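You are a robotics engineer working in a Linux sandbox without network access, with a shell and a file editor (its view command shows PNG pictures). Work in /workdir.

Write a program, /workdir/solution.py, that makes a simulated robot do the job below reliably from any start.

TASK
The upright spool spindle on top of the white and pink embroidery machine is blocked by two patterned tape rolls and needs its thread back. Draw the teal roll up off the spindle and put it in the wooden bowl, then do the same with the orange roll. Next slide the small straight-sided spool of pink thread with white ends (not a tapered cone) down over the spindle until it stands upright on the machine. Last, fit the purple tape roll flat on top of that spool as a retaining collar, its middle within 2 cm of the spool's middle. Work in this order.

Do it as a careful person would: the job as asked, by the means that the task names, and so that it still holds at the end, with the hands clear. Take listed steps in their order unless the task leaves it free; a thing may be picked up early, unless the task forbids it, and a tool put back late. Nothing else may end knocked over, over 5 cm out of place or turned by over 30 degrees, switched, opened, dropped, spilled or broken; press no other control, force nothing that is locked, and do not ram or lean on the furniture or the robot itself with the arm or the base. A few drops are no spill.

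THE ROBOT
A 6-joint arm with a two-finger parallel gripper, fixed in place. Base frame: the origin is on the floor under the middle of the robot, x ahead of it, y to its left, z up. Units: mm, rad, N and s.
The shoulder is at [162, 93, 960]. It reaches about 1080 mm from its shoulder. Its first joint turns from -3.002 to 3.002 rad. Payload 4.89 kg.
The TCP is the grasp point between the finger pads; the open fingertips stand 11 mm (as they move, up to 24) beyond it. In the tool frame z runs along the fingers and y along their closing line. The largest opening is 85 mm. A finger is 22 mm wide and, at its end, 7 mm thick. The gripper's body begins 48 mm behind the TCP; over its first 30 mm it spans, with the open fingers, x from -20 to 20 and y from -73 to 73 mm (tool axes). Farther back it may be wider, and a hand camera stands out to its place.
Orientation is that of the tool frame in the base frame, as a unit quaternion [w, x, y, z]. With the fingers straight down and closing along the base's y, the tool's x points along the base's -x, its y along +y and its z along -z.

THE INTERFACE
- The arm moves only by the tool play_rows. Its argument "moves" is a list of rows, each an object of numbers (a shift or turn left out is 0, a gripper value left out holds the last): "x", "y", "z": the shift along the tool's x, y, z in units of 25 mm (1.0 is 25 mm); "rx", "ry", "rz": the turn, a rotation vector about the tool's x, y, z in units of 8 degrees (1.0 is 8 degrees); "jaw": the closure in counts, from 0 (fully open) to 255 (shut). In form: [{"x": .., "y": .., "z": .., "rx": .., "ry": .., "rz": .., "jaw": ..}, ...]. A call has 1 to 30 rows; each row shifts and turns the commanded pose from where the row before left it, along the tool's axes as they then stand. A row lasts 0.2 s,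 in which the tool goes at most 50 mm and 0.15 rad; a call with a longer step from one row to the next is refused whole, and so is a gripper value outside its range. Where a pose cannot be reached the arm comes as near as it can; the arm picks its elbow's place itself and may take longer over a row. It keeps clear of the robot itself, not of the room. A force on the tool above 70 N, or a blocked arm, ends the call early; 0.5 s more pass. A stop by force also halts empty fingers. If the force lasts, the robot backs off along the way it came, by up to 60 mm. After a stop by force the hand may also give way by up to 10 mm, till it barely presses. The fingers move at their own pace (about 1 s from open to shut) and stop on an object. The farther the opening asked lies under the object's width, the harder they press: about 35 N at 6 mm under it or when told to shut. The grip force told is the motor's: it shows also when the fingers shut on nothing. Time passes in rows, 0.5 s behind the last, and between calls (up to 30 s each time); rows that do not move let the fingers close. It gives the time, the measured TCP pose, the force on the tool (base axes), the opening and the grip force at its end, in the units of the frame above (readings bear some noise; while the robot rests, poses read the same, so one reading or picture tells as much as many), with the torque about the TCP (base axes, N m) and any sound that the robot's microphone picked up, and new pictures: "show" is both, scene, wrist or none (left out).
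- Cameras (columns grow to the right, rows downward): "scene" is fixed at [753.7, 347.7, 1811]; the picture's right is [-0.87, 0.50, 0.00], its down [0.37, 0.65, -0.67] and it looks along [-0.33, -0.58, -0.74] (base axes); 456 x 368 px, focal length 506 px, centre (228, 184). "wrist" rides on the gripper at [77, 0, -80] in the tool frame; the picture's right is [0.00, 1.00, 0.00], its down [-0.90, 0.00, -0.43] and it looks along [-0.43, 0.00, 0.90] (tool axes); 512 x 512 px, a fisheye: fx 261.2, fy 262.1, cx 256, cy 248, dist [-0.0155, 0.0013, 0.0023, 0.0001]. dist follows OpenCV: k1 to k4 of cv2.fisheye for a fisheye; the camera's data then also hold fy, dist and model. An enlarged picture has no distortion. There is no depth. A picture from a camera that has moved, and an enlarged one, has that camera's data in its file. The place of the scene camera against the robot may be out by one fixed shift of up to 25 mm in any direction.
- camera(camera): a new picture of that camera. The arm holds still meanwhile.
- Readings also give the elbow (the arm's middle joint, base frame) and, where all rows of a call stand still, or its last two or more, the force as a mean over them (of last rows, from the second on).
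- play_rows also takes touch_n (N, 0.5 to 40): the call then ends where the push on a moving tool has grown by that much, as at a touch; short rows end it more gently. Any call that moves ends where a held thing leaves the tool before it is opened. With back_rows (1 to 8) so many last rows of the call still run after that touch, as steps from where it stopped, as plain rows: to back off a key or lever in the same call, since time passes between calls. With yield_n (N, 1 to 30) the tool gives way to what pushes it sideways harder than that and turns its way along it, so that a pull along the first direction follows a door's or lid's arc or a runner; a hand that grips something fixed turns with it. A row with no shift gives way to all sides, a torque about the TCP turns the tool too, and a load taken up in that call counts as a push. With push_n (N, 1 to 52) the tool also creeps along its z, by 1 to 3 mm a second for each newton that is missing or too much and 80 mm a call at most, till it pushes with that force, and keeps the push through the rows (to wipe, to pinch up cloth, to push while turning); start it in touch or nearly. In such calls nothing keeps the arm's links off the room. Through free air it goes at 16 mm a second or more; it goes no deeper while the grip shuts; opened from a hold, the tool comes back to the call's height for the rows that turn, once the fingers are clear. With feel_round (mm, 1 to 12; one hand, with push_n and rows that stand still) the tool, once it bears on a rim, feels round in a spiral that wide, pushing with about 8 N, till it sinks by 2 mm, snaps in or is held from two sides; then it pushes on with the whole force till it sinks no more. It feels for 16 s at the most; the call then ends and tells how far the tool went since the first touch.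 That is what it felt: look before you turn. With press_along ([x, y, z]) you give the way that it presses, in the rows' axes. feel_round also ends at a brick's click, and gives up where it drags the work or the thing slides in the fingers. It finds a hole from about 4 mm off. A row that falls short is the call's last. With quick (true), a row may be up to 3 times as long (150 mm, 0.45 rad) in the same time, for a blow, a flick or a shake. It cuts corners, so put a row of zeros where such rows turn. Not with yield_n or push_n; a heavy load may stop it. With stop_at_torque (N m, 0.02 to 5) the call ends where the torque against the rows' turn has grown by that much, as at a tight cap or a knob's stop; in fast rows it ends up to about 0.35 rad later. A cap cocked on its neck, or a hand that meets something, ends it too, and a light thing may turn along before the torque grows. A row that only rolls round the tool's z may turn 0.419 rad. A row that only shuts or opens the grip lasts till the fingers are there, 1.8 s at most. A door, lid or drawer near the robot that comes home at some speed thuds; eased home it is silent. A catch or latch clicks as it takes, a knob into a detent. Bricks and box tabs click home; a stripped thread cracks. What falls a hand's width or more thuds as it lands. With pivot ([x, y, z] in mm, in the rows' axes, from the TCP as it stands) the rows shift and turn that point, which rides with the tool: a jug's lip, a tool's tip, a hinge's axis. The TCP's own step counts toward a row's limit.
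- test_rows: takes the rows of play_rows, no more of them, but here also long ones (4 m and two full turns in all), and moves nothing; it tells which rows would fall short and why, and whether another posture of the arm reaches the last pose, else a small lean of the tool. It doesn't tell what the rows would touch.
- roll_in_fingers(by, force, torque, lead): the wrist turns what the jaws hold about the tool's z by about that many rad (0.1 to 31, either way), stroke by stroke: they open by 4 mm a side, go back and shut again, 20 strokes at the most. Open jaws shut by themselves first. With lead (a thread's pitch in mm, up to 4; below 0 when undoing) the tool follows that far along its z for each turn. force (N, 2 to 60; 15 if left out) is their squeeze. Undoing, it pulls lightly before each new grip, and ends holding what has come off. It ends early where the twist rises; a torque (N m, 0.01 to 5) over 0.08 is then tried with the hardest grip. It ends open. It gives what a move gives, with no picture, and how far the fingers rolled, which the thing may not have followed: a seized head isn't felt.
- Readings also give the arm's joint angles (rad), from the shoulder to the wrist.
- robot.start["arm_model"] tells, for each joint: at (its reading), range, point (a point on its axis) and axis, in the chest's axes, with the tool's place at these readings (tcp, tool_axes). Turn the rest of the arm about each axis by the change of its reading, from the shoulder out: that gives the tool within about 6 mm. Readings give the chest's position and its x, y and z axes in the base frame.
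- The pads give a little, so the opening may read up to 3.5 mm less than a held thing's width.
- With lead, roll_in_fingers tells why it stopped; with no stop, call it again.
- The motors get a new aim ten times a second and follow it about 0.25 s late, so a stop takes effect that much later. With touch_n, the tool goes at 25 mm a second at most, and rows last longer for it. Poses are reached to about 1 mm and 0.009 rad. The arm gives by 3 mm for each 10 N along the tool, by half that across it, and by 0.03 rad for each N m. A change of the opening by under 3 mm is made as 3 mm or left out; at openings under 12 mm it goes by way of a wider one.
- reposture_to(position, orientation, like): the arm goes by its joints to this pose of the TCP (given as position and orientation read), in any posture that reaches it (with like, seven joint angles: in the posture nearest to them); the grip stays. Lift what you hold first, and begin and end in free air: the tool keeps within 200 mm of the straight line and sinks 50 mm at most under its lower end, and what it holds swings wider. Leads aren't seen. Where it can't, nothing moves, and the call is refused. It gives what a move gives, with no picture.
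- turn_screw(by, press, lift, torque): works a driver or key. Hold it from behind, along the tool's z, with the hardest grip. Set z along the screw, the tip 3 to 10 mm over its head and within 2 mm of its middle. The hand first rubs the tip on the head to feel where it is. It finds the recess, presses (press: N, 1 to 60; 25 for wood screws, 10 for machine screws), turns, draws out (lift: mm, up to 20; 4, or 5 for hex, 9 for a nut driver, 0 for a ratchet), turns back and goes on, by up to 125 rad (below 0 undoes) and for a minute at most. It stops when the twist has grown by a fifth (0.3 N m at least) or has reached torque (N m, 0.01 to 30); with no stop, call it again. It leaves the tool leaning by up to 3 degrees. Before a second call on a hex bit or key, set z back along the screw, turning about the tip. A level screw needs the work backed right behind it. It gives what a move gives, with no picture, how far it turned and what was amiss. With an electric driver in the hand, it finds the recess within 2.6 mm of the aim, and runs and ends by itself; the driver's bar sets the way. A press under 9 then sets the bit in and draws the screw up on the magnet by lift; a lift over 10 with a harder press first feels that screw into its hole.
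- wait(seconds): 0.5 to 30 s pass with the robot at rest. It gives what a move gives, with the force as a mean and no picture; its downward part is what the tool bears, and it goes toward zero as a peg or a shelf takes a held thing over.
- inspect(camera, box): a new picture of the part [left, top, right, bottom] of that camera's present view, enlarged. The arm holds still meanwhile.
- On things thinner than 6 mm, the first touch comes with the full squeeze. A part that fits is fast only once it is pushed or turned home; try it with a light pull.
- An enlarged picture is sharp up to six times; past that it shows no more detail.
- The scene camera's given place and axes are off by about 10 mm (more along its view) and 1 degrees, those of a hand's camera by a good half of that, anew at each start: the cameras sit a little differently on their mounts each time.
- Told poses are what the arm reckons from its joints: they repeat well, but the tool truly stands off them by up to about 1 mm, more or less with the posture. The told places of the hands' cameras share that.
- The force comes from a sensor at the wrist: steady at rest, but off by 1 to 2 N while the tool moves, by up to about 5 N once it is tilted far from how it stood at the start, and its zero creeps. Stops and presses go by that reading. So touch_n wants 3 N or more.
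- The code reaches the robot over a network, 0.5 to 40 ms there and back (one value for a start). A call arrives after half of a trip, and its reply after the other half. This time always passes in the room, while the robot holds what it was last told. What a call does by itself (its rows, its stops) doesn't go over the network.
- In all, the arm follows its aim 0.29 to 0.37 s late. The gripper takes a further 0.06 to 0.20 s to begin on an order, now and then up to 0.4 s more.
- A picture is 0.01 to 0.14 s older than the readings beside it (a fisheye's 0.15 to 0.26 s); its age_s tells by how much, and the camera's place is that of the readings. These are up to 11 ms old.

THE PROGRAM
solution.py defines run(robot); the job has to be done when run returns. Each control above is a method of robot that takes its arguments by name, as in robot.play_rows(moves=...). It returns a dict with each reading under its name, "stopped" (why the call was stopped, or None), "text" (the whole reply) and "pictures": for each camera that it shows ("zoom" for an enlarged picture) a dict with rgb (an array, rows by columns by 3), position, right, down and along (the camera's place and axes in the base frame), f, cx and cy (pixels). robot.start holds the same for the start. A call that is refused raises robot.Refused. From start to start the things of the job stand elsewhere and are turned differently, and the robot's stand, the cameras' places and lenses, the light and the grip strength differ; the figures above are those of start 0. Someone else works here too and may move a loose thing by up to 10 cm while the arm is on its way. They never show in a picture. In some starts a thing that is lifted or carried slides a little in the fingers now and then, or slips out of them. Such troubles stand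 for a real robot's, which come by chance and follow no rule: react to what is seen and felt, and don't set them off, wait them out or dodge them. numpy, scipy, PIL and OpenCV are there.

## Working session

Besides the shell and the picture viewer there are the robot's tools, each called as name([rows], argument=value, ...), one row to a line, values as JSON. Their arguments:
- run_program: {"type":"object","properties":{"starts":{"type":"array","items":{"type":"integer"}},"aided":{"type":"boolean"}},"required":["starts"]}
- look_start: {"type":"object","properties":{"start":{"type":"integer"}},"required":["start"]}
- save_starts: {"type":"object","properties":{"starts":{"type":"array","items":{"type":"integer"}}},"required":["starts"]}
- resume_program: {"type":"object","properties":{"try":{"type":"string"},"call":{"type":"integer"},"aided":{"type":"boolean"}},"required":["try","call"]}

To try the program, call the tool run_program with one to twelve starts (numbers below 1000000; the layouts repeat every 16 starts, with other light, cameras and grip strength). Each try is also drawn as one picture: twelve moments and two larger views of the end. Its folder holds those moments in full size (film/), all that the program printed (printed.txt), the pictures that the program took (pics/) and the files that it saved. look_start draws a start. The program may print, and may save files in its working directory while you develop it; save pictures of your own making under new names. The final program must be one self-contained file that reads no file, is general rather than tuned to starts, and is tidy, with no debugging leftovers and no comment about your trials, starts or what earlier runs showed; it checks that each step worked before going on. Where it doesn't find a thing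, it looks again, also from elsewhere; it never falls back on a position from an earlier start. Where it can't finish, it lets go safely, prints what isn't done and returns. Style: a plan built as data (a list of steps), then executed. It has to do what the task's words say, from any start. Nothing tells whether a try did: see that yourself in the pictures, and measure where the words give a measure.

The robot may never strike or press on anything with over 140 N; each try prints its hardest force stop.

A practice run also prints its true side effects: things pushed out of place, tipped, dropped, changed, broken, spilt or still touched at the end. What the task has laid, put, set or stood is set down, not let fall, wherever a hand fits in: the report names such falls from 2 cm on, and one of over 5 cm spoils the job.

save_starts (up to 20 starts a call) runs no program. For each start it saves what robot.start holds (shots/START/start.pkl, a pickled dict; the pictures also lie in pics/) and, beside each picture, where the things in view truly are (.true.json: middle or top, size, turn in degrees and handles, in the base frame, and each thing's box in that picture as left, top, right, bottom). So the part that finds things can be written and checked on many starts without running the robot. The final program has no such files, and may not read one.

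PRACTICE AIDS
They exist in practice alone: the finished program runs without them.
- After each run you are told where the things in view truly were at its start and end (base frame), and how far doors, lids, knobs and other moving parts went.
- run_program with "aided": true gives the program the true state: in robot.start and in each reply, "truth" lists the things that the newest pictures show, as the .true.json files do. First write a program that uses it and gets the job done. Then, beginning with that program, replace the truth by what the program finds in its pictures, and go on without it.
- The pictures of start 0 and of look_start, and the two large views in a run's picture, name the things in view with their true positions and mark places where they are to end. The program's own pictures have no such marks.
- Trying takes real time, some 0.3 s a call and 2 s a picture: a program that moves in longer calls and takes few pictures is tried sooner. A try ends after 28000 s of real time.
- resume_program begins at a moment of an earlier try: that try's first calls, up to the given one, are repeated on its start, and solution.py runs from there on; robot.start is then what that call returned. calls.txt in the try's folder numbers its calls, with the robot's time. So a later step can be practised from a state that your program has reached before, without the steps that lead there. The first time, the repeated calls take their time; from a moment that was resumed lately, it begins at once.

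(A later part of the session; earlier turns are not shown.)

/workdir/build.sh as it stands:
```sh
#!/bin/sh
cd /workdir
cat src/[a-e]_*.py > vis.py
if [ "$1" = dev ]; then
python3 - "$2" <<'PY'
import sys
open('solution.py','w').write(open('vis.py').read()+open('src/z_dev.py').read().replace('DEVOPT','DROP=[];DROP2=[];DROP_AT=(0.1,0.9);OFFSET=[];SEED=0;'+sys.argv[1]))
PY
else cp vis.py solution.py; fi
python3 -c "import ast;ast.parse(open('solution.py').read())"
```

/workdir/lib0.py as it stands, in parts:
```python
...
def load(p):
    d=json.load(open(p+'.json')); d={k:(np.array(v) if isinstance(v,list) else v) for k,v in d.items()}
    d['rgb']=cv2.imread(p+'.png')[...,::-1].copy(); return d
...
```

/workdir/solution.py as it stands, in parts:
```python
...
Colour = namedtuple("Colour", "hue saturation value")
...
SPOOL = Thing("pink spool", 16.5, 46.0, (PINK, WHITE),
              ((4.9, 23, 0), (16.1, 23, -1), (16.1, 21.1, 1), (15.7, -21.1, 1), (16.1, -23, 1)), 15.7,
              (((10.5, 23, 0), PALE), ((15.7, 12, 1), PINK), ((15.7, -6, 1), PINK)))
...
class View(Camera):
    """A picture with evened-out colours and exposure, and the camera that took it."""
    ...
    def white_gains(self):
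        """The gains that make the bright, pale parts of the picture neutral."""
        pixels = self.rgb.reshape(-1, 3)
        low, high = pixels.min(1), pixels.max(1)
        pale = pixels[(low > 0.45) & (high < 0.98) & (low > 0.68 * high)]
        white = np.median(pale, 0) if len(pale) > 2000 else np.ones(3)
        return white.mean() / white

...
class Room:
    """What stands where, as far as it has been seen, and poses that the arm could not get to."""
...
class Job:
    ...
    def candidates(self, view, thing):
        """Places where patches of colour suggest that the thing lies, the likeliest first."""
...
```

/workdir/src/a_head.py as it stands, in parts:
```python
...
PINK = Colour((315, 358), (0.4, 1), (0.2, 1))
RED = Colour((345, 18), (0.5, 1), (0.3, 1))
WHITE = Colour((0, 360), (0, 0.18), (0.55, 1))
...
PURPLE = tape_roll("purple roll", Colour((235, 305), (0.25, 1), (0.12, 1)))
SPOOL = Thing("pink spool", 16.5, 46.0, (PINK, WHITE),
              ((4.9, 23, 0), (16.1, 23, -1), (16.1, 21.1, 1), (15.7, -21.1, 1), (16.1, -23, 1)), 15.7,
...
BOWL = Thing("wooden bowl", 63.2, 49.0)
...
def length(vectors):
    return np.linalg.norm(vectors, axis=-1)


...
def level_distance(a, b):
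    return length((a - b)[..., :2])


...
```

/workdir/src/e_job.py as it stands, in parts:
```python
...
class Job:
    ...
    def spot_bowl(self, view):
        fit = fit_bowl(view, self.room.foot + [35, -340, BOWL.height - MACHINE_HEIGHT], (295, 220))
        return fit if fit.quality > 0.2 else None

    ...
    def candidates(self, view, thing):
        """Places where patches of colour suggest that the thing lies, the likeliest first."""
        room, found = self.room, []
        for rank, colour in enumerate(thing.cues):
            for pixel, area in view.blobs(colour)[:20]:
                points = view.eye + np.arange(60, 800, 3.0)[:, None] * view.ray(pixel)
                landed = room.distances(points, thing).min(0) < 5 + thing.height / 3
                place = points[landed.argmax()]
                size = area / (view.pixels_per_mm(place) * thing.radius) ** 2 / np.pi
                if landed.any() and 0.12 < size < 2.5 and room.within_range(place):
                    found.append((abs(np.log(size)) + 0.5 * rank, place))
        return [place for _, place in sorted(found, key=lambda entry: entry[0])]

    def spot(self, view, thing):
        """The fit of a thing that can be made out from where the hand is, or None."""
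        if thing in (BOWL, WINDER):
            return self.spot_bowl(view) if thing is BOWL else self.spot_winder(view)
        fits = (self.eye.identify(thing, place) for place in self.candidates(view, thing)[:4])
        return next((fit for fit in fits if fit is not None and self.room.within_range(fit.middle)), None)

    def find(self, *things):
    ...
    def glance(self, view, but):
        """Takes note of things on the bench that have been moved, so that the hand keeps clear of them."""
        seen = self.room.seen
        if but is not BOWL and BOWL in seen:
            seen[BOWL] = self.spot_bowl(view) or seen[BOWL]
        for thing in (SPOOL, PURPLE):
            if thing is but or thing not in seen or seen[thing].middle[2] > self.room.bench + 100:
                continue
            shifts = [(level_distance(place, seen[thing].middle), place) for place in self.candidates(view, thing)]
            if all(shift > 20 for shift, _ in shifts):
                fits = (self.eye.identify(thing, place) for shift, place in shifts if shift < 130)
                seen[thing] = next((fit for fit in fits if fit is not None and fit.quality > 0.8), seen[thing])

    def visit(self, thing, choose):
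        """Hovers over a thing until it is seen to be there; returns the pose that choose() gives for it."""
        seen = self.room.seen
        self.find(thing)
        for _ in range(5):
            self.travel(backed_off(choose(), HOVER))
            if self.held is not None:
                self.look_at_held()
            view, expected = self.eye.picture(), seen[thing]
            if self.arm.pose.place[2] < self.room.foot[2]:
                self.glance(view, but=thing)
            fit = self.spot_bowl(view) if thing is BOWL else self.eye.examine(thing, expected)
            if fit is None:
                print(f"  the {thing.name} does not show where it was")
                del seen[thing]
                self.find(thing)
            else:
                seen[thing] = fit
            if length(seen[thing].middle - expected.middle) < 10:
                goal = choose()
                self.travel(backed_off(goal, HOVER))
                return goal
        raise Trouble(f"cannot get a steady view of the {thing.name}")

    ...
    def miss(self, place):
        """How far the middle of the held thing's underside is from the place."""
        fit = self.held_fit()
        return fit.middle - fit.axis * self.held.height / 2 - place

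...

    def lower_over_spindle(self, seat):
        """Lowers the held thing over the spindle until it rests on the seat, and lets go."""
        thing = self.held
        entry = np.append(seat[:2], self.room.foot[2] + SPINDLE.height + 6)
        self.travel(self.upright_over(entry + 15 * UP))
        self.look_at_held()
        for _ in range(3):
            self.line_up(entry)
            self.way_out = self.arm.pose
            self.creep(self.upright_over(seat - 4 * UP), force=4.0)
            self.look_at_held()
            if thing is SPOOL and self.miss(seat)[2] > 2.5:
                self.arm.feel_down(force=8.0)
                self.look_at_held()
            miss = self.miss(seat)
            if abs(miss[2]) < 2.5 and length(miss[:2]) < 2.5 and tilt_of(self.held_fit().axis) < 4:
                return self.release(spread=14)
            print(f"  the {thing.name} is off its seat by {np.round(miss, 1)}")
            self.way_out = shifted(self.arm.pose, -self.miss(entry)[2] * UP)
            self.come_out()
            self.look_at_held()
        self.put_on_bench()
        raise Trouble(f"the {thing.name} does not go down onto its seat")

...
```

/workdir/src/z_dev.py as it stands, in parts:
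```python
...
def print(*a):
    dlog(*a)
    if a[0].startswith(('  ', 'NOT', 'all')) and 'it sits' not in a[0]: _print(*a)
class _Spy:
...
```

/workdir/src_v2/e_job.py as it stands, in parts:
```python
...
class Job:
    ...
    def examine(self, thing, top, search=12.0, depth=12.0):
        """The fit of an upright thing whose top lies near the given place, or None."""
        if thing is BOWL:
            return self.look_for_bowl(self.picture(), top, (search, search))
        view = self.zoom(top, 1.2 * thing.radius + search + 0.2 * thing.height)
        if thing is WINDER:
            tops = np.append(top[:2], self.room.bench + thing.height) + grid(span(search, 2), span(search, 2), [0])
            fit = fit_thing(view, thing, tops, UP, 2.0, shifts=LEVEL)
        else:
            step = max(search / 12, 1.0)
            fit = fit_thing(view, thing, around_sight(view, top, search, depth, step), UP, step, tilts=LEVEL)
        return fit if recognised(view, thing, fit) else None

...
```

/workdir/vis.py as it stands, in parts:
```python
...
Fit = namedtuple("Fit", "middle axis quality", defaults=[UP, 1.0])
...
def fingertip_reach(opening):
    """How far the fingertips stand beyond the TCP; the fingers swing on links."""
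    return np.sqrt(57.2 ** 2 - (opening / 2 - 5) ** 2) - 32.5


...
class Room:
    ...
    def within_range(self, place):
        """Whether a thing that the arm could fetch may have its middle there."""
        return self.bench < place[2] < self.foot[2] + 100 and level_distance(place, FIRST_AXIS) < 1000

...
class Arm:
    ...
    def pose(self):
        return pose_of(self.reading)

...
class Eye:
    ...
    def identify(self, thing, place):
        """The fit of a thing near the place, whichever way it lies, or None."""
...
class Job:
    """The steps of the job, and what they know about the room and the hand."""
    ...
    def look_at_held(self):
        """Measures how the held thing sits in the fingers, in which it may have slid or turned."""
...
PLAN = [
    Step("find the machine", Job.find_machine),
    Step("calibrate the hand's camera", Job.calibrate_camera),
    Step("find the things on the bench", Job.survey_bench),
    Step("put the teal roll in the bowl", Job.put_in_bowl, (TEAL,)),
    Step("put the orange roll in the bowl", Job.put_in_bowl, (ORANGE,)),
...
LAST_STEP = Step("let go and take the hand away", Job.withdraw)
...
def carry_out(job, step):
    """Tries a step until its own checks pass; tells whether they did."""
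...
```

View /workdir/dbg.png

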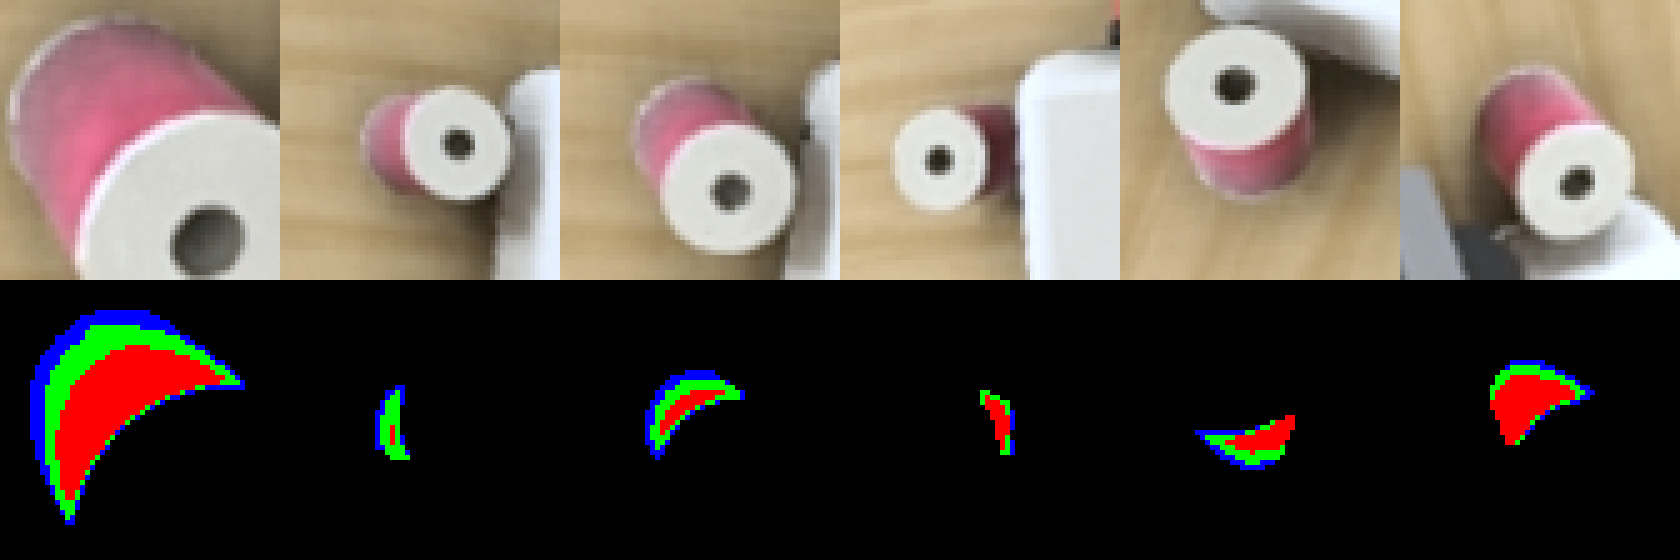

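```bash
cd /workdir && cat > cuetest.py <<'EOF'
import json, glob, re, os, numpy as np, importlib.util, collections
from PIL import Image
from multiprocessing import Pool
spec=importlib.util.spec_from_file_location('s','solution.py'); S=importlib.util.module_from_spec(spec); spec.loader.exec_module(S)
np.set_printoptions(precision=1,suppress=True)
L={4:((730,92),(509,-121)),5:((630,-8),(444,-196)),6:((630,92),(422,-115)),7:((630,42),(448,-232)),8:((730,-8),(482,-240)),9:((630,-8),(389,-268)),10:((730,92),(456,-134)),11:((680,-8),(452,-212)),12:((680,-8),(506,-194)),13:((730,-8),(550,-267)),14:((680,-8),(442,-274)),15:((680,42),(462,-145)),0:((630,-8),(398,-276)),1:((730,-8),(463,-270)),2:((630,42),(379,-159)),3:((630,92),(387,-192))}
def pic(p):
    d=json.load(open(p+'.json')); d['rgb']=np.array(Image.open(p+'.png').convert('RGB')); return d
def pink(s): return S.Colour((315,358),(s,1),(0.2,1))
SETS={'now':(pink(.4),S.WHITE),'.32':(pink(.32),S.WHITE),'.27':(pink(.27),S.WHITE),'.22':(pink(.22),S.WHITE),'.4+.25':(pink(.4),pink(.25),S.WHITE)}
class J(S.Job):
    def __init__(s,foot): s.room=S.Room(np.array([*foot,1155.]))
def one(d):
    n=int(d.split('start')[1]); foot,sp=L[n%16]
    fs=sorted(glob.glob(d+'/pics/*.png'),key=lambda f:int(os.path.basename(f).split('_')[0]))[2:]
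    fs=[f[:-4] for f in fs]
    g=S.View(pic(fs[0]),np.zeros(6),np.ones(3)).white_gains(); g=g*S.View(pic(fs[2]),np.zeros(6),g).white_gains()
    j=J(foot); out=[]
    W=[f for f in fs[1:] if f.endswith('wrist')]
    if n==2918: cases=[(f,(410,-55)) for f in W if 137<=int(os.path.basename(f)[:3])<=227]
    else: cases=[(f,sp) for f in W[:9]]
    for k,(f,sp) in enumerate(cases):
        v=S.View(pic(f),np.zeros(6),g); r={}
        for name,cues in SETS.items():
            c=j.candidates(v,S.SPOOL._replace(cues=cues))
            hit=[i for i,p in enumerate(c) if np.hypot(*(p[:2]-sp))<35]
            r[name]=(hit[0] if hit else -1,len(c))
        out.append((n,k,r))
    return out
if __name__=='__main__':
    ds=[d for r in ('009','014','016','017') for d in glob.glob(f'runs/{r}_start*')]
    with Pool(2) as P: res=sum(P.map(one,ds),[])
    for title,sel in (('first look',lambda n,k:k==0 and n!=2918),('all',lambda n,k:n!=2918),('2918',lambda n,k:n==2918)):
        print(title)
        for name in SETS:
            r=[x[2][name] for x in res if sel(*x[:2])]
            print('  %7s'%name,sorted(collections.Counter(a for a,_ in r).items()),'mean n',round(np.mean([b for _,b in r]),1))
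EOF
python cuetest.py
```

```text
first look
      now [(0, 36), (1, 2)] mean n 2.6
      .32 [(1, 3), (2, 33), (3, 2)] mean n 4.6
      .27 [(1, 3), (2, 33), (3, 2)] mean n 4.6
      .22 [(1, 4), (2, 32), (3, 2)] mean n 4.6
   .4+.25 [(1, 3), (2, 33), (3, 2)] mean n 4.6
all
      now [(-1, 167), (0, 137), (1, 28), (2, 9), (3, 1)] mean n 3.0
      .32 [(-1, 167), (0, 54), (1, 58), (2, 57), (3, 5), (4, 1)] mean n 3.7
      .27 [(-1, 167), (0, 32), (1, 63), (2, 66), (3, 12), (4, 1), (5, 1)] mean n 3.8
      .22 [(-1, 167), (0, 32), (1, 27), (2, 95), (3, 18), (4, 2), (5, 1)] mean n 3.9
   .4+.25 [(-1, 167), (0, 38), (1, 55), (2, 71), (3, 10), (5, 1)] mean n 4.2
2918
      now [(-1, 6), (0, 1), (2, 1), (3, 1), (5, 1)] mean n 3.5
      .32 [(-1, 3), (0, 2), (2, 3), (3, 2)] mean n 4.7
      .27 [(-1, 3), (0, 2), (1, 1), (2, 2), (3, 2)] mean n 4.8
      .22 [(-1, 3), (0, 3), (1, 1), (2, 1), (3, 2)] mean n 4.7
   .4+.25 [(-1, 3), (0, 3), (1, 1), (2, 1), (3, 2)] mean n 5.1
```

```bash
cd /workdir && cp solution.py final_v4.py && cat > solution.py <<'EOF'
def run(robot):
    print(robot.start["text"][:900])
EOF
python - <<'EOF'
import json,numpy as np
for n in (237,241,253,257,328):
    d=json.load(open(f'/workdir/runs/017_start516/pics/{n}_zoom.json'))
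    print(n,d['position'],'fingertips about',round(d['position'][2]-80-23.5,1))
EOF
```

```text
237 [651.7, 91.8, 1257.2] fingertips about 1153.7
241 [653.4, 94.8, 1257.2] fingertips about 1153.7
253 [651.9, 92.4, 1257.1] fingertips about 1153.6
257 [651.2, 94.0, 1257.6] fingertips about 1154.1
328 [651.5, 91.7, 1262.9] fingertips about 1159.4
```

resume_program(try="runs/017_start516", call=206)

```text
start 516: the program ran to its end; ended at 330 s after 0 calls; force stops 0; side effects: stitcher spool is still touched; picture: runs/018_start516/film.png
truly, at the start (base frame, mm): washi tape middle [730.0, 90.0, 1177.0], turned 90.0 degrees; bead bowl middle [648.0, -92.0, 906.0], turned 173.0 degrees; washi tape middle [730.0, 90.0, 1162.0], turned 90.0 degrees; embroidery thread spool middle [509.0, -121.0, 903.0], turned -128.0 degrees; embroidery machine spool pin top [730.0, 92.0, 1155.0], turned -90.0 degrees; washi tape middle [470.0, -310.0, 887.0], turned -126.0 degrees
truly, at the end (base frame, mm): washi tape middle [645.0, -91.0, 892.0], turned 53.0 degrees; bead bowl middle [648.0, -92.0, 906.0], turned 173.0 degrees; washi tape middle [650.0, -92.0, 907.0], turned 120.0 degrees; embroidery thread spool middle [731.0, 94.0, 1233.0], turned -114.0 degrees; embroidery machine spool pin top [730.0, 92.0, 1155.0], turned -90.0 degrees; washi tape middle [470.0, -310.0, 887.0], turned -126.0 degrees; embroidery machine handwheel middle [720.0, -40.0, 1090.0], turned to 0.0 degrees (shut 0.0, open 360.0); embroidery machine foot lever middle [674.0, 270.0, 1057.0], turned to 0.0 degrees (shut 0.0, open 50.0); embroidery machine sew button middle [656.0, 22.0, 990.0], slid to -0.0 (shut 0.0, open 4.0); embroidery machine hoop carriage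 middle [565.0, 222.0, 938.0], slid to 0.0 (shut -2.0, open 170.0); embroidery machine cord middle [971.0, -49.0, 904.0]; embroidery machine power switch middle [465.0, 7.0, 903.0], turned to -25.0 degrees (shut -25.0, open 25.0)
truly, parts that move: embroidery machine handwheel turns from 0 (shut) to 360 (open) degrees: 0 at the start, 0 to 0 on the way, 0 at the end; embroidery machine foot lever turns from 0 (shut) to 50 (open) degrees: 0 at the start, 0 to 0 on the way, 0 at the end; embroidery machine sew button slides from 0 (shut) to 4 (open) mm: -0 at the start, -0 to -0 on the way, -0 at the end; embroidery machine hoop carriage slides from -2 (shut) to 170 (open) mm: 0 at the start, 0 to 0 on the way, 0 at the end; embroidery machine power switch turns from -25 (shut) to 25 (open) degrees: -25 at the start, -25 to -25 on the way, -25 at the end; yarn winder swift turns from 0 (shut) to 360 (open) degrees: -0 at the start, -0 to -0 on the way, -0 at the end; yarn winder spindle turns from 0 (shut) to 360 (open) degrees: 0 at the start, 0 to 0 on the way, 0 at the end; yarn bench first top drawer slides from 0 (shut) to 400 (open) mm: 0 at the start, 0 to 0 on the way, 0 at the end
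time: 330.0
position: [731.1, 94.2, 1229.6]
orientation: [-0.006, 0.011, 1.0, -0.009]
wrist_force: [-11.8, -16.3, -6.1]
wrist_torque: [-0.21, 0.11, -0.01]
opening: 30.4
grasp_force: 44.4
joint angles: [-0.052, 0.496, 0.0, 0.714, 1.197, 1.588, -0.031]
elbow: [262.0, -4.1, 1334.0]
joints allow a turn about the tool's z of: [2.967, -2.967]
chest position: [-0.2, -0.5, 960.1]
chest axes: [[1.0, 0.0, 0.0003], [0.0, 1.0, 0.0006], [-0.0003, -0.0006, 1.0]]
```

```bash
cd /workdir && python - <<'EOF'
import re
def sub(path, old, new):
    t=open(path).read(); assert t.count(old)==1,(path,old,t.count(old)); open(path,'w').write(t.replace(old,new))
sub('src/a_head.py','''RED = Colour(''','''LIT_PINK = Colour((315, 358), (0.25, 1), (0.2, 1))
RED = Colour(''')
sub('src/a_head.py','(PINK, WHITE),','(PINK, WHITE, LIT_PINK),')
sub('src/e_job.py','''        return [place for _, place in sorted(found, key=lambda entry: entry[0])]
''','''        places = [place for _, place in sorted(found, key=lambda entry: entry[0])]
        return [place for i, place in enumerate(places) if all(length(place - other) > 10 for other in places[:i])]
''')
sub('src/e_job.py','''self.candidates(view, thing)[:4])
        return next((fit for fit in fits if fit is not None and self.room.within_range(fit.middle)), None)
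''','''self.candidates(view, thing)[:5])
        return next((fit for fit in fits if fit is not None and self.room.within_range(fit.middle)), None)

    def spot_moved(self, view, thing):
        """The fit of a thing that has been moved a little from where it was seen, or None."""
        before = self.room.seen[thing].middle
        places = [place for place in self.candidates(view, thing) if level_distance(place, before) < 130]
        fits = (self.eye.identify(thing, place) for place in places[:4])
        return next((fit for fit in fits if fit is not None and fit.quality > 0.8), None)
''')
sub('src/e_job.py','''            shifts = [(level_distance(place, seen[thing].middle), place) for place in self.candidates(view, thing)]
            if all(shift > 20 for shift, _ in shifts):
                fits = (self.eye.identify(thing, place) for shift, place in shifts if shift < 130)
                seen[thing] = next((fit for fit in fits if fit is not None and fit.quality > 0.8), seen[thing])
''','''            if all(level_distance(place, seen[thing].middle) > 20 for place in self.candidates(view, thing)):
                seen[thing] = self.spot_moved(view, thing) or seen[thing]
''')
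sub('src/e_job.py','''            fit = self.spot_bowl(view) if thing is BOWL else self.eye.examine(thing, expected)
''','''            if thing is BOWL:
                fit = self.spot_bowl(view)
            else:
                fit = self.eye.examine(thing, expected) or self.spot_moved(view, thing)
''')
sub('src/e_job.py','''    def lower_over_spindle(self, seat):''','''    def is_down(self, seat):
        """Whether the held thing is down at the seat, or all but, with the fingertips on the machine."""
        gap = self.miss(seat)[2]
        under_fingertips = self.arm.pose.place[2] - fingertip_reach(self.arm.opening) - self.room.foot[2]
        return -2.5 < gap < (15 if under_fingertips < 3 else 2.5)

    def lower_over_spindle(self, seat):''')
sub('src/e_job.py','''            if thing is SPOOL and self.miss(seat)[2] > 2.5:''','''            if thing is SPOOL and not self.is_down(seat):''')
sub('src/e_job.py','''            if abs(miss[2]) < 2.5 and length(miss[:2]) < 2.5''','''            if self.is_down(seat) and length(miss[:2]) < 2.5''')
EOF
./build.sh && sed -i "s/^SETS=.*/SETS={'old':(pink(.4),S.WHITE),'new':S.SPOOL.cues}/" cuetest.py && python cuetest.py; awk 'length>120' solution.py
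```

```text
first look
      old [(0, 36), (1, 2)] mean n 2.6
      new [(0, 36), (1, 2)] mean n 4.6
all
      old [(-1, 167), (0, 137), (1, 28), (2, 9), (3, 1)] mean n 3.0
      new [(-1, 167), (0, 135), (1, 27), (2, 10), (3, 2), (5, 1)] mean n 3.8
2918
      old [(-1, 6), (0, 1), (2, 1), (3, 1), (5, 1)] mean n 3.5
      new [(-1, 3), (0, 1), (2, 2), (3, 3), (5, 1)] mean n 4.7
```

```bash
cd /workdir && cat build.sh && ./build.sh dev "" && grep -n "DEVOPT\|^exec" solution.py; cat show.sh
```

```text
#!/bin/sh
cd /workdir
cat src/[a-e]_*.py > vis.py
if [ "$1" = dev ]; then
python3 - "$2" <<'PY'
import sys
open('solution.py','w').write(open('vis.py').read()+open('src/z_dev.py').read().replace('DEVOPT','DROP=[];DROP2=[];DROP_AT=(0.1,0.9);OFFSET=[];SEED=0;'+sys.argv[1]))
PY
else cp vis.py solution.py; fi
python3 -c "import ast;ast.parse(open('solution.py').read())"
1341:exec("""DROP=[];DROP2=[];DROP_AT=(0.1,0.9);OFFSET=[];SEED=0;""")
#!/bin/sh
cut -c1-${2:-200} /workdir/runs/$1/dev.txt | grep -v "^      #[0-9]* play_rows [0-9]* \[.*\] [0-9.]* \[[^]]*\]$" | grep -v "camera 0 None" | sed 's/array(//g; s/\])/]/g; s/  */ /g; s/the force on the tool changed by as much as was asked.*/TOUCH/; s/ ([0-9.]*s)$//' | tr -d "'"
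```

run_program(starts=[516,2918], aided=true)

```text
start 516: the program ran to its end; ended at 277 s after 192 calls; force stops 0; side effects: none; picture: runs/019_start516/film.png
truly, at the start (base frame, mm): washi tape middle [730.0, 90.0, 1177.0], turned 90.0 degrees; bead bowl middle [648.0, -92.0, 906.0], turned 173.0 degrees; washi tape middle [730.0, 90.0, 1162.0], turned 90.0 degrees; embroidery thread spool middle [509.0, -121.0, 903.0], turned -128.0 degrees; embroidery machine spool pin top [730.0, 92.0, 1155.0], turned -90.0 degrees; washi tape middle [470.0, -310.0, 887.0], turned -126.0 degrees
truly, at the end (base frame, mm): washi tape middle [651.0, -92.0, 892.0], turned 126.0 degrees; bead bowl middle [649.0, -92.0, 906.0], turned 173.0 degrees; washi tape middle [649.0, -93.0, 907.0], turned 130.0 degrees; embroidery thread spool middle [729.0, 93.0, 1178.0], turned -119.0 degrees; washi tape middle [730.0, 93.0, 1208.0], turned -120.0 degrees; embroidery machine handwheel middle [720.0, -40.0, 1090.0], turned to 0.0 degrees (shut 0.0, open 360.0); embroidery machine sew button middle [656.0, 22.0, 990.0], slid to -0.0 (shut 0.0, open 4.0); embroidery machine power switch middle [465.0, 7.0, 903.0], turned to -25.0 degrees (shut -25.0, open 25.0); embroidery machine foot lever middle [674.0, 270.0, 1057.0], turned to 0.0 degrees (shut 0.0, open 50.0); embroidery machine hoop carriage middle [565.0, 222.0, 938.0], slid to 0.0 (shut -2.0, open 170.0)
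truly, parts that move: embroidery machine handwheel turns from 0 (shut) to 360 (open) degrees: 0 at the start, 0 to 0 on the way, 0 at the end; embroidery machine foot lever turns from 0 (shut) to 50 (open) degrees: 0 at the start, 0 to 0 on the way, 0 at the end; embroidery machine sew button slides from 0 (shut) to 4 (open) mm: -0 at the start, -0 to -0 on the way, -0 at the end; embroidery machine hoop carriage slides from -2 (shut) to 170 (open) mm: 0 at the start, 0 to 0 on the way, 0 at the end; embroidery machine power switch turns from -25 (shut) to 25 (open) degrees: -25 at the start, -25 to -25 on the way, -25 at the end; yarn winder swift turns from 0 (shut) to 360 (open) degrees: -0 at the start, -0 to -0 on the way, -0 at the end; yarn winder spindle turns from 0 (shut) to 360 (open) degrees: 0 at the start, 0 to 0 on the way, 0 at the end; embroidery machine needle bar slides from -1 (shut) to 21 (open) mm: -0 at the start, -0 to -0 on the way, -0 at the end
  the pink spool is not between the fingers
all done

start 2918: the program ran to its end; ended at 252 s after 174 calls; force stops 0; side effects: none; picture: runs/019_start2918/film.png
truly, at the start (base frame, mm): washi tape middle [630.0, 90.0, 1177.0], turned 90.0 degrees; bead bowl middle [778.0, -240.0, 906.0], turned 9.0 degrees; washi tape middle [630.0, 90.0, 1162.0], turned 90.0 degrees; embroidery thread spool middle [422.0, -115.0, 903.0], turned 111.0 degrees; embroidery machine spool pin top [630.0, 92.0, 1155.0], turned -90.0 degrees; washi tape middle [412.0, -240.0, 887.0], turned 41.0 degrees; embroidery machine foot lever middle [575.0, 270.0, 1057.0], turned to 0.0 degrees (shut 0.0, open 50.0)
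truly, at the end (base frame, mm): washi tape middle [779.0, -243.0, 892.0], turned 35.0 degrees; bead bowl middle [778.0, -240.0, 906.0], turned 10.0 degrees; washi tape middle [777.0, -245.0, 907.0], turned 20.0 degrees; embroidery thread spool middle [630.0, 92.0, 1178.0], turned 113.0 degrees; embroidery machine spool pin top [630.0, 92.0, 1155.0], turned -90.0 degrees; washi tape middle [630.0, 92.0, 1208.0], turned 47.0 degrees; embroidery machine handwheel middle [620.0, -40.0, 1090.0], turned to 0.0 degrees (shut 0.0, open 360.0); embroidery machine sew button middle [556.0, 22.0, 990.0], slid to -0.0 (shut 0.0, open 4.0); embroidery machine power switch middle [365.0, 7.0, 903.0], turned to -25.0 degrees (shut -25.0, open 25.0); embroidery machine foot lever middle [575.0, 270.0, 1057.0], turned to 0.0 degrees (shut 0.0, open 50.0); embroidery machine hoop carriage middle [465.0, 222.0, 938.0], slid to 0.0 (shut -2.0, open 170.0); thread spool middle [844.0, -2.0, 1453.0], turned -85.0 degrees
truly, parts that move: embroidery machine foot lever turns from 0 (shut) to 50 (open) degrees: 0 at the start, 0 to 0 on the way, 0 at the end; embroidery machine handwheel turns from 0 (shut) to 360 (open) degrees: 0 at the start, 0 to 0 on the way, 0 at the end; embroidery machine sew button slides from 0 (shut) to 4 (open) mm: -0 at the start, -0 to -0 on the way, -0 at the end; embroidery machine hoop carriage slides from -2 (shut) to 170 (open) mm: 0 at the start, 0 to 0 on the way, 0 at the end; embroidery machine power switch turns from -25 (shut) to 25 (open) degrees: -25 at the start, -25 to -25 on the way, -25 at the end; yarn winder swift turns from 0 (shut) to 360 (open) degrees: -0 at the start, -0 to -0 on the way, -0 at the end; yarn winder spindle turns from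 0 (shut) to 360 (open) degrees: 0 at the start, 0 to 0 on the way, 0 at the end; embroidery machine needle bar slides from -1 (shut) to 21 (open) mm: -0 at the start, -0 to -0 on the way, -0 at the end
all done
```

```bash
cd /workdir && grep -h "MOUNT\|fit_spindle\|spot_winder" runs/019_start516/dev.txt runs/019_start2918/dev.txt; sed -n '104,120p' runs/017_start2918/calls.txt | tr '\n' ';'
cat > harness.py <<'EOF'


def run(robot):
    spy = _S['spy'] = _Spy(robot); _S['rng'] = np.random.default_rng(0)
    spy.start = robot.camera(camera="wrist")
    job = Job(spy)
    v = np.array(MOUNT.split(), float); job.eye.mounting, job.eye.gains = v[:6], v[6:]
    job.room = Room(np.array(FOOT)); job.room.seen.update({k: Fit(np.array(p, float)) for k, p in SEEN.items()})
    if HELD:
        job.held = SPOOL; job.grip = Fit(np.array([0, 0, 2.0]), np.array([0, 0, -1.0]), 0.0); job.look_at_held()
    for step in PLAN[-2:] + [LAST_STEP]:
        _print(step.title, carry_out(job, step))
EOF
```

```text
MOUNT 4.09354 -3.59394 -1.58794 0.00071 -0.00738 -0.00336 0.94785 0.99093 1.06716
     spot_winder #38 (array([ 578.1, -448.5,  936.7]), 0.0, 0.94) (0.1s)
     fit_spindle (array([ 729.4,   91.8, 1182.2]), 0.0, 0.62)
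MOUNT 2.79677 1.50235 3.70835 0.00404 0.00139 -0.00653 0.93200 0.98138 1.09769
     spot_winder #38 (array([ 477.7, -447.7,  936.2]), 0.0, 0.94) (0.2s)
     fit_spindle (array([ 628.8,   91.5, 1181.7]), 0.0, 0.6)
104 148.8 s inspect;105 154.1 s play_rows;106 155.1 s wait;107 155.1 s inspect;108 158.2 s play_rows;109 159.3 s wait;110 159.3 s inspect;111 160.7 s play_rows;112 162.3 s play_rows;113 165.3 s play_rows;114 166.3 s wait;115 166.4 s camera;116 167.8 s wait;117 167.8 s inspect;118 171.0 s play_rows;119 172.1 s wait;120 172.1 s camera;
```

```bash
cd /workdir && ./build.sh dev "MOUNT='4.09354 -3.59394 -1.58794 0.00071 -0.00738 -0.00336 0.94785 0.99093 1.06716';FOOT=[729.4,91.8,1154.7];SEEN={WINDER:[578.1,-448.5,936.7],BOWL:[648,-92,929],PURPLE:[470,-310,887]};HELD=True" && cat harness.py >> solution.py
```

```text
(no output)
```

resume_program(try="runs/017_start516", call=213)

```text
start 516: the program crashed; ended at 335 s after 1 calls; force stops 0; side effects: stitcher spool is still touched; picture: runs/020_start516/film.png
truly, at the start (base frame, mm): washi tape middle [730.0, 90.0, 1177.0], turned 90.0 degrees; bead bowl middle [648.0, -92.0, 906.0], turned 173.0 degrees; washi tape middle [730.0, 90.0, 1162.0], turned 90.0 degrees; embroidery thread spool middle [509.0, -121.0, 903.0], turned -128.0 degrees; embroidery machine spool pin top [730.0, 92.0, 1155.0], turned -90.0 degrees; washi tape middle [470.0, -310.0, 887.0], turned -126.0 degrees
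truly, at the end (base frame, mm): washi tape middle [645.0, -91.0, 892.0], turned 53.0 degrees; bead bowl middle [648.0, -92.0, 906.0], turned 173.0 degrees; washi tape middle [650.0, -92.0, 907.0], turned 120.0 degrees; embroidery thread spool middle [730.0, 93.0, 1237.0], turned -113.0 degrees; embroidery machine spool pin top [730.0, 92.0, 1155.0], turned -90.0 degrees; washi tape middle [470.0, -310.0, 887.0], turned -126.0 degrees; embroidery machine handwheel middle [720.0, -40.0, 1090.0], turned to 0.0 degrees (shut 0.0, open 360.0); embroidery machine foot lever middle [674.0, 270.0, 1057.0], turned to 0.0 degrees (shut 0.0, open 50.0); embroidery machine sew button middle [656.0, 22.0, 990.0], slid to -0.0 (shut 0.0, open 4.0); embroidery machine hoop carriage middle [565.0, 222.0, 938.0], slid to 0.0 (shut -2.0, open 170.0); embroidery machine power switch middle [465.0, 7.0, 903.0], turned to -25.0 degrees (shut -25.0, open 25.0); embroidery machine cord middle [971.0, -49.0, 904.0]
truly, parts that move: embroidery machine handwheel turns from 0 (shut) to 360 (open) degrees: 0 at the start, 0 to 0 on the way, 0 at the end; embroidery machine foot lever turns from 0 (shut) to 50 (open) degrees: 0 at the start, 0 to 0 on the way, 0 at the end; embroidery machine sew button slides from 0 (shut) to 4 (open) mm: -0 at the start, -0 to -0 on the way, -0 at the end; embroidery machine hoop carriage slides from -2 (shut) to 170 (open) mm: 0 at the start, 0 to 0 on the way, 0 at the end; embroidery machine power switch turns from -25 (shut) to 25 (open) degrees: -25 at the start, -25 to -25 on the way, -25 at the end
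Traceback (most recent call last):
  File "solution.py", line 1433, in run
    job.held = SPOOL; job.grip = Fit(np.array([0, 0, 2.0]), np.array([0, 0, -1.0]), 0.0); job.look_at_held()
                                                                                          ~~~~~~~~~~~~~~~~^^
  File "solution.py", line 1368, in g
    t = _t.process_time(); r = f(s, *a, **k); dlog('    ', name, '#%d' % _S['spy'].n, *fmt(s, a, r), '(%.1fs)' % (_t.process_time() - t)); return r
                               ~^^^^^^^^^^^^
  File "solution.py", line 924, in look_at_held
    view = self.eye.zoom(self.held_fit().middle, 40)
                         ~~~~~~~~~~~~~^^
  File "solution.py", line 942, in held_fit
    place, axes = self.arm.pose
                  ^^^^^^^^^^^^^
  File "solution.py", line 690, in pose
    return pose_of(self.reading)
  File "solution.py", line 738, in pose_of
    w, x, y, z = reading["orientation"]
                 ~~~~~~~^^^^^^^^^^^^^^^
KeyError: 'orientation'
```

```bash
cd /workdir && ./build.sh dev "MOUNT='2.79677 1.50235 3.70835 0.00404 0.00139 -0.00653 0.93200 0.98138 1.09769';FOOT=[628.8,91.5,1154.2];SEEN={WINDER:[477.7,-447.7,936.2],BOWL:[778,-240,929],PURPLE:[412,-240,887],SPOOL:[422,-115,903]};HELD=False" && cat harness.py >> solution.py
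```

```text
(no output)
```

resume_program(try="runs/017_start2918", call=115)

```text
start 2918: the program crashed; ended at 171 s after 6 calls; force stops 0; side effects: none; picture: runs/021_start2918/film.png
truly, at the start (base frame, mm): washi tape middle [630.0, 90.0, 1177.0], turned 90.0 degrees; bead bowl middle [778.0, -240.0, 906.0], turned 9.0 degrees; washi tape middle [630.0, 90.0, 1162.0], turned 90.0 degrees; embroidery thread spool middle [422.0, -115.0, 903.0], turned 111.0 degrees; embroidery machine spool pin top [630.0, 92.0, 1155.0], turned -90.0 degrees; washi tape middle [412.0, -240.0, 887.0], turned 41.0 degrees; embroidery machine foot lever middle [575.0, 270.0, 1057.0], turned to 0.0 degrees (shut 0.0, open 50.0)
truly, at the end (base frame, mm): washi tape middle [777.0, -245.0, 892.0], turned 33.0 degrees; bead bowl middle [777.0, -241.0, 906.0], turned 9.0 degrees; washi tape middle [778.0, -243.0, 907.0], turned 38.0 degrees; embroidery thread spool middle [409.0, -54.0, 903.0], turned 118.0 degrees; embroidery machine spool pin top [630.0, 92.0, 1155.0], turned -90.0 degrees; washi tape middle [412.0, -240.0, 887.0], turned 41.0 degrees; embroidery machine power switch middle [365.0, 7.0, 903.0], turned to -25.0 degrees (shut -25.0, open 25.0); embroidery machine handwheel middle [620.0, -40.0, 1090.0], turned to 0.0 degrees (shut 0.0, open 360.0); yarn winder spindle middle [480.0, -448.0, 950.0], turned to 0.0 degrees (shut 0.0, open 360.0); embroidery machine hoop carriage middle [465.0, 222.0, 938.0], slid to 0.0 (shut -2.0, open 170.0); yarn bench first top drawer middle [561.0, 72.0, 732.0], slid to 0.0 (shut 0.0, open 400.0); embroidery machine needle bar middle [591.0, 222.0, 1021.0], slid to -0.0 (shut -1.0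, open 21.0); embroidery machine presser foot middle [611.0, 222.0, 995.0], slid to -0.0 (shut 0.0, open 18.0)
truly, parts that move: embroidery machine foot lever turns from 0 (shut) to 50 (open) degrees: 0 at the start, 0 to 0 on the way, 0 at the end; embroidery machine handwheel turns from 0 (shut) to 360 (open) degrees: 0 at the start, 0 to 0 on the way, 0 at the end; embroidery machine sew button slides from 0 (shut) to 4 (open) mm: -0 at the start, -0 to -0 on the way, -0 at the end; embroidery machine hoop carriage slides from -2 (shut) to 170 (open) mm: 0 at the start, 0 to 0 on the way, 0 at the end; embroidery machine power switch turns from -25 (shut) to 25 (open) degrees: -25 at the start, -25 to -25 on the way, -25 at the end; yarn winder swift turns from 0 (shut) to 360 (open) degrees: -0 at the start, -0 to -0 on the way, -0 at the end; yarn winder spindle turns from 0 (shut) to 360 (open) degrees: 0 at the start, 0 to 0 on the way, 0 at the end; yarn bench first top drawer slides from 0 (shut) to 400 (open) mm: 0 at the start, 0 to 0 on the way, 0 at the end
Traceback (most recent call last):
  File "solution.py", line 1435, in run
    _print(step.title, carry_out(job, step))
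                       ~~~~~~~~~^^^^^^^^^^^
  File "solution.py", line 1320, in carry_out
    step.action(job, *step.arguments)
    ~~~~~~~~~~~^^^^^^^^^^^^^^^^^^^^^^
  File "solution.py", line 1278, in mount_spool
    self.pick_upright(SPOOL)
    ~~~~~~~~~~~~~~~~~^^^^^^^
  File "solution.py", line 1052, in pick_upright
    self.pick(thing)
    ~~~~~~~~~^^^^^^^
  File "solution.py", line 1022, in pick
    grasp = self.visit(thing, lambda: self.choose_grasp(thing, opening))
  File "solution.py", line 909, in visit
    fit = self.eye.examine(thing, expected) or self.spot_moved(view, thing)
          ~~~~~~~~~~~~~~~~^^^^^^^^^^^^^^^^^
  File "solution.py", line 1368, in g
    t = _t.process_time(); r = f(s, *a, **k); dlog('    ', name, '#%d' % _S['spy'].n, *fmt(s, a, r), '(%.1fs)' % (_t.process_time() - t)); return r
                               ~^^^^^^^^^^^^
  File "solution.py", line 775, in examine
    view = self.zoom(guess.middle, 32 + search)
  File "solution.py", line 766, in zoom
    camera = self.camera_now()
  File "solution.py", line 756, in camera_now
    pose, start = self.arm.pose, pose_of(self.robot.start)
                                 ~~~~~~~^^^^^^^^^^^^^^^^^^
  File "solution.py", line 738, in pose_of
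    w, x, y, z = reading["orientation"]
                 ~~~~~~~^^^^^^^^^^^^^^^
KeyError: 'orientation'
```

```bash
cd /workdir && sed -i 's|spy.start = robot.camera(camera="wrist")|spy.start = dict(robot.wait(seconds=0.5)); spy.start["pictures"] = robot.camera(camera="wrist")["pictures"]|' harness.py && ./build.sh dev "MOUNT='4.09354 -3.59394 -1.58794 0.00071 -0.00738 -0.00336 0.94785 0.99093 1.06716';FOOT=[729.4,91.8,1154.7];SEEN={WINDER:[578.1,-448.5,936.7],BOWL:[648,-92,929],PURPLE:[470,-310,887]};HELD=True" && cat harness.py >> solution.py
```

```text
(no output)
```

resume_program(try="runs/017_start516", call=213)

```text
start 516: the program ran to its end; ended at 409 s after 56 calls; force stops 0; side effects: none; picture: runs/022_start516/film.png
truly, at the start (base frame, mm): washi tape middle [730.0, 90.0, 1177.0], turned 90.0 degrees; bead bowl middle [648.0, -92.0, 906.0], turned 173.0 degrees; washi tape middle [730.0, 90.0, 1162.0], turned 90.0 degrees; embroidery thread spool middle [509.0, -121.0, 903.0], turned -128.0 degrees; embroidery machine spool pin top [730.0, 92.0, 1155.0], turned -90.0 degrees; washi tape middle [470.0, -310.0, 887.0], turned -126.0 degrees
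truly, at the end (base frame, mm): washi tape middle [645.0, -91.0, 892.0], turned 53.0 degrees; bead bowl middle [648.0, -92.0, 906.0], turned 173.0 degrees; washi tape middle [650.0, -92.0, 907.0], turned 120.0 degrees; embroidery thread spool middle [730.0, 92.0, 1178.0], turned -112.0 degrees; washi tape middle [730.0, 92.0, 1208.0], turned -120.0 degrees; embroidery machine handwheel middle [720.0, -40.0, 1090.0], turned to 0.0 degrees (shut 0.0, open 360.0); embroidery machine sew button middle [656.0, 22.0, 990.0], slid to -0.0 (shut 0.0, open 4.0); embroidery machine power switch middle [465.0, 7.0, 903.0], turned to -25.0 degrees (shut -25.0, open 25.0); embroidery machine foot lever middle [674.0, 270.0, 1057.0], turned to 0.0 degrees (shut 0.0, open 50.0); embroidery machine hoop carriage middle [565.0, 222.0, 938.0], slid to 0.0 (shut -2.0, open 170.0)
truly, parts that move: embroidery machine handwheel turns from 0 (shut) to 360 (open) degrees: 0 at the start, 0 to 0 on the way, 0 at the end; embroidery machine foot lever turns from 0 (shut) to 50 (open) degrees: 0 at the start, 0 to 0 on the way, 0 at the end; embroidery machine sew button slides from 0 (shut) to 4 (open) mm: -0 at the start, -0 to -0 on the way, -0 at the end; embroidery machine hoop carriage slides from -2 (shut) to 170 (open) mm: 0 at the start, 0 to 0 on the way, 0 at the end; embroidery machine power switch turns from -25 (shut) to 25 (open) degrees: -25 at the start, -25 to -25 on the way, -25 at the end; yarn winder spindle turns from 0 (shut) to 360 (open) degrees: 0 at the start, 0 to 0 on the way, 0 at the end; yarn winder swift turns from 0 (shut) to 360 (open) degrees: -0 at the start, -0 to -0 on the way, -0 at the end; yarn winder crank turns from 0 (shut) to 360 (open) degrees: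 0 at the start, 0 to 0 on the way, 0 at the end
slide the pink spool onto the spindle True
fit the purple roll on top of the spool True
let go and take the hand away True
```

```bash
cd /workdir && ./build.sh dev "MOUNT='2.79677 1.50235 3.70835 0.00404 0.00139 -0.00653 0.93200 0.98138 1.09769';FOOT=[628.8,91.5,1154.2];SEEN={WINDER:[477.7,-447.7,936.2],BOWL:[778,-240,929],PURPLE:[412,-240,887],SPOOL:[422,-115,903]};HELD=False" && cat harness.py >> solution.py
```

```text
(no output)
```

resume_program(try="runs/017_start2918", call=115)

```text
start 2918: the program ran to its end; ended at 277 s after 74 calls; force stops 0; side effects: none; picture: runs/023_start2918/film.png
truly, at the start (base frame, mm): washi tape middle [630.0, 90.0, 1177.0], turned 90.0 degrees; bead bowl middle [778.0, -240.0, 906.0], turned 9.0 degrees; washi tape middle [630.0, 90.0, 1162.0], turned 90.0 degrees; embroidery thread spool middle [422.0, -115.0, 903.0], turned 111.0 degrees; embroidery machine spool pin top [630.0, 92.0, 1155.0], turned -90.0 degrees; washi tape middle [412.0, -240.0, 887.0], turned 41.0 degrees; embroidery machine foot lever middle [575.0, 270.0, 1057.0], turned to 0.0 degrees (shut 0.0, open 50.0)
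truly, at the end (base frame, mm): washi tape middle [777.0, -245.0, 892.0], turned 33.0 degrees; bead bowl middle [777.0, -241.0, 906.0], turned 9.0 degrees; washi tape middle [778.0, -243.0, 907.0], turned 38.0 degrees; embroidery thread spool middle [630.0, 93.0, 1178.0], turned -153.0 degrees; embroidery machine spool pin top [630.0, 92.0, 1155.0], turned -90.0 degrees; washi tape middle [630.0, 93.0, 1208.0], turned 61.0 degrees; embroidery machine handwheel middle [620.0, -40.0, 1090.0], turned to 0.0 degrees (shut 0.0, open 360.0); embroidery machine sew button middle [556.0, 22.0, 990.0], slid to -0.0 (shut 0.0, open 4.0); embroidery machine power switch middle [365.0, 7.0, 903.0], turned to -25.0 degrees (shut -25.0, open 25.0); embroidery machine foot lever middle [575.0, 270.0, 1057.0], turned to 0.0 degrees (shut 0.0, open 50.0); embroidery machine hoop carriage middle [465.0, 222.0, 938.0], slid to 0.0 (shut -2.0, open 170.0); thread spool middle [844.0, -2.0, 1453.0], turned -85.0 degrees
truly, parts that move: embroidery machine foot lever turns from 0 (shut) to 50 (open) degrees: 0 at the start, 0 to 0 on the way, 0 at the end; embroidery machine power switch turns from -25 (shut) to 25 (open) degrees: -25 at the start, -25 to -25 on the way, -25 at the end; embroidery machine handwheel turns from 0 (shut) to 360 (open) degrees: 0 at the start, 0 to 0 on the way, 0 at the end; yarn winder spindle turns from 0 (shut) to 360 (open) degrees: 0 at the start, 0 to 0 on the way, 0 at the end; embroidery machine hoop carriage slides from -2 (shut) to 170 (open) mm: 0 at the start, 0 to 0 on the way, 0 at the end; yarn bench first top drawer slides from 0 (shut) to 400 (open) mm: 0 at the start, 0 to 0 on the way, 0 at the end; embroidery machine needle bar slides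 from -1 (shut) to 21 (open) mm: -0 at the start, -0 to -0 on the way, -0 at the end; embroidery machine presser foot slides from 0 (shut) to 18 (open) mm: -0 at the start, -0 to -0 on the way, -0 at the end
slide the pink spool onto the spindle True
fit the purple roll on top of the spool True
let go and take the hand away True
```

```bash
cd /workdir && ./show.sh 022_start516 170 | head -24; echo ======; ./show.sh 023_start2918 170 | head -24
```

```text
 look_at_held #2 [-1.7 -0.4 -1.3] 0.9 0.69 [ 731.4 92.1 1235.4]
slide the pink spool onto the spindle
 look_at_held #5 [ 0.3 -0.2 -2.2] -0.3 0.73 [ 727.2 91.7 1254.5]
 look_at_held #8 [ 0.1 -0.1 -2.1] -0.3 0.72 [ 729.6 92.3 1238.7]
 #9 play_rows 22 [730.1, 92.2, 1178.8] 30.4 [-0.5, -0.5, 0.1] stopped in row 22: TOUCH
 look_at_held #12 [ 0. -0.2 -2.3] -0.3 0.81 [ 730.1 92. 1181.1]
 examine #17 pink spool [ 729.4 91.8 1177.7] ([ 729.6, 92. , 1177.9], 0.1, 0.78)
 it sits 0.3 mm off the spindles axis, tilted by 0.1 degrees
fit the purple roll on top of the spool
 cheapest #18 [ 470. -310. 903.6] [0. 0. 0.] [ 32.8 159.1 6.2]
 spot_bowl #22 None
 examine #24 purple roll [ 470. -310. 887.] ([ 469.2, -310.2, 887.4], 0.4, 0.99)
 cheapest #24 [ 469.2 -310.2 904. ] [0. 0. 0.] [ 33.6 159.9 6.7]
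 examine #27 purple roll [ 469.2 -310.2 887.4] ([ 469.3, -310.3, 887.3], 0.2, 0.99)
 look_at_held #31 [-2. -0.1 18.1] -0.0 0.89 [ 472. -311.2 960.6]
 look_at_held #35 [-2.2 -0.1 18.1] -0.1 0.87 [ 730. 91.8 1237.9]
 look_at_held #41 [-2. 0.2 17.8] -0.1 0.87 [ 728.7 92.1 1223.3]
 look_at_held #44 [-2. 0. 17.8] -0.1 0.87 [ 729.8 91.7 1223.3]
 #45 play_rows 7 [727.9, 91.6, 1226.2] 43.7 [0.2, -0.5, 0.4] stopped in row 7: TOUCH
 look_at_held #48 [-2. -0.2 17.9] -0.3 0.88 [ 730. 91.5 1208.3]
 examine #53 purple roll [ 729.4 91.8 1208.2] ([ 729.8, 91.4, 1208.6], 0.4, 0.99)
 it sits 0.6 mm off the spindles axis, tilted by 0.4 degrees
let go and take the hand away
======
slide the pink spool onto the spindle
 cheapest #1 [ 422. -115. 910.5] [0. 0. 0.] [31.3 61.8 9.9]
 spot_bowl #4 None
 examine #6 pink spool [ 422. -115. 903.] None
 identify #8 pink spool [ 401. -223.6 914.4] None
 identify #10 pink spool [402.8 -58.7 898.9] ([408.4, -54.4, 902.3], 0.1, 0.97)
 cheapest #10 [408.4 -54.4 909.9] [-90. 0. 0.] [ 12.8 140.3 9.2]
 spot_bowl #13 ([ 776.8, -243.5, 928.2], 0.0, 0.24)
 examine #15 pink spool [408.4 -54.4 902.3] ([408.1, -54.4, 902. ], 0.3, 0.82)
 cheapest #15 [408.1 -54.4 909.6] [-90. 0. 0.] [ 12.7 140.1 8.9]
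 examine #18 pink spool [408.1 -54.4 902. ] ([408.2, -53.6, 902.6], 0.9, 0.69)
 look_at_held #22 [ 0.8 -0.7 7.2] -0.6 0.97 [406.6 -53.2 977.3]
 look_at_held #26 [ 1.8 -0.7 7.6] -0.7 0.83 [ 628. 92.1 1252.8]
 look_at_held #30 [ 1.8 -0.3 7.7] -0.7 0.83 [ 629.1 91.9 1238.2]
 #31 play_rows 22 [630.7, 92.9, 1185.2] 31.3 [0.1, -0.1, 0.9] stopped in row 22: TOUCH
 look_at_held #34 [ 2.1 -0.5 7.8] -0.6 0.75 [ 628.7 92.4 1177.4]
 examine #39 pink spool [ 628.8 91.5 1177.2] ([ 628.5, 92.7, 1177.7], 0.1, 0.77)
 it sits 1.2 mm off the spindles axis, tilted by 0.1 degrees
fit the purple roll on top of the spool
 cheapest #40 [ 412. -240. 903.6] [0. 0. 0.] [ 61.9 246.7 6.7]
 spot_bowl #44 None
 examine #46 purple roll [ 412. -240. 887.] ([ 410.7, -239.9, 887.2], 0.3, 0.99)
 cheapest #46 [ 410.7 -239.9 903.8] [0. 0. 0.] [ 62.1 248. 7. ]
 examine #50 purple roll [ 410.7 -239.9 887.2] ([ 410.7, -239.8, 887.3], 0.3, 0.98)
```

```bash
cd /workdir && ./build.sh && cp solution.py final_v5.py && grep -c "DEV\|dlog\|truth\|open(" solution.py; wc -l solution.py
```

```text
0
1335 solution.py
```

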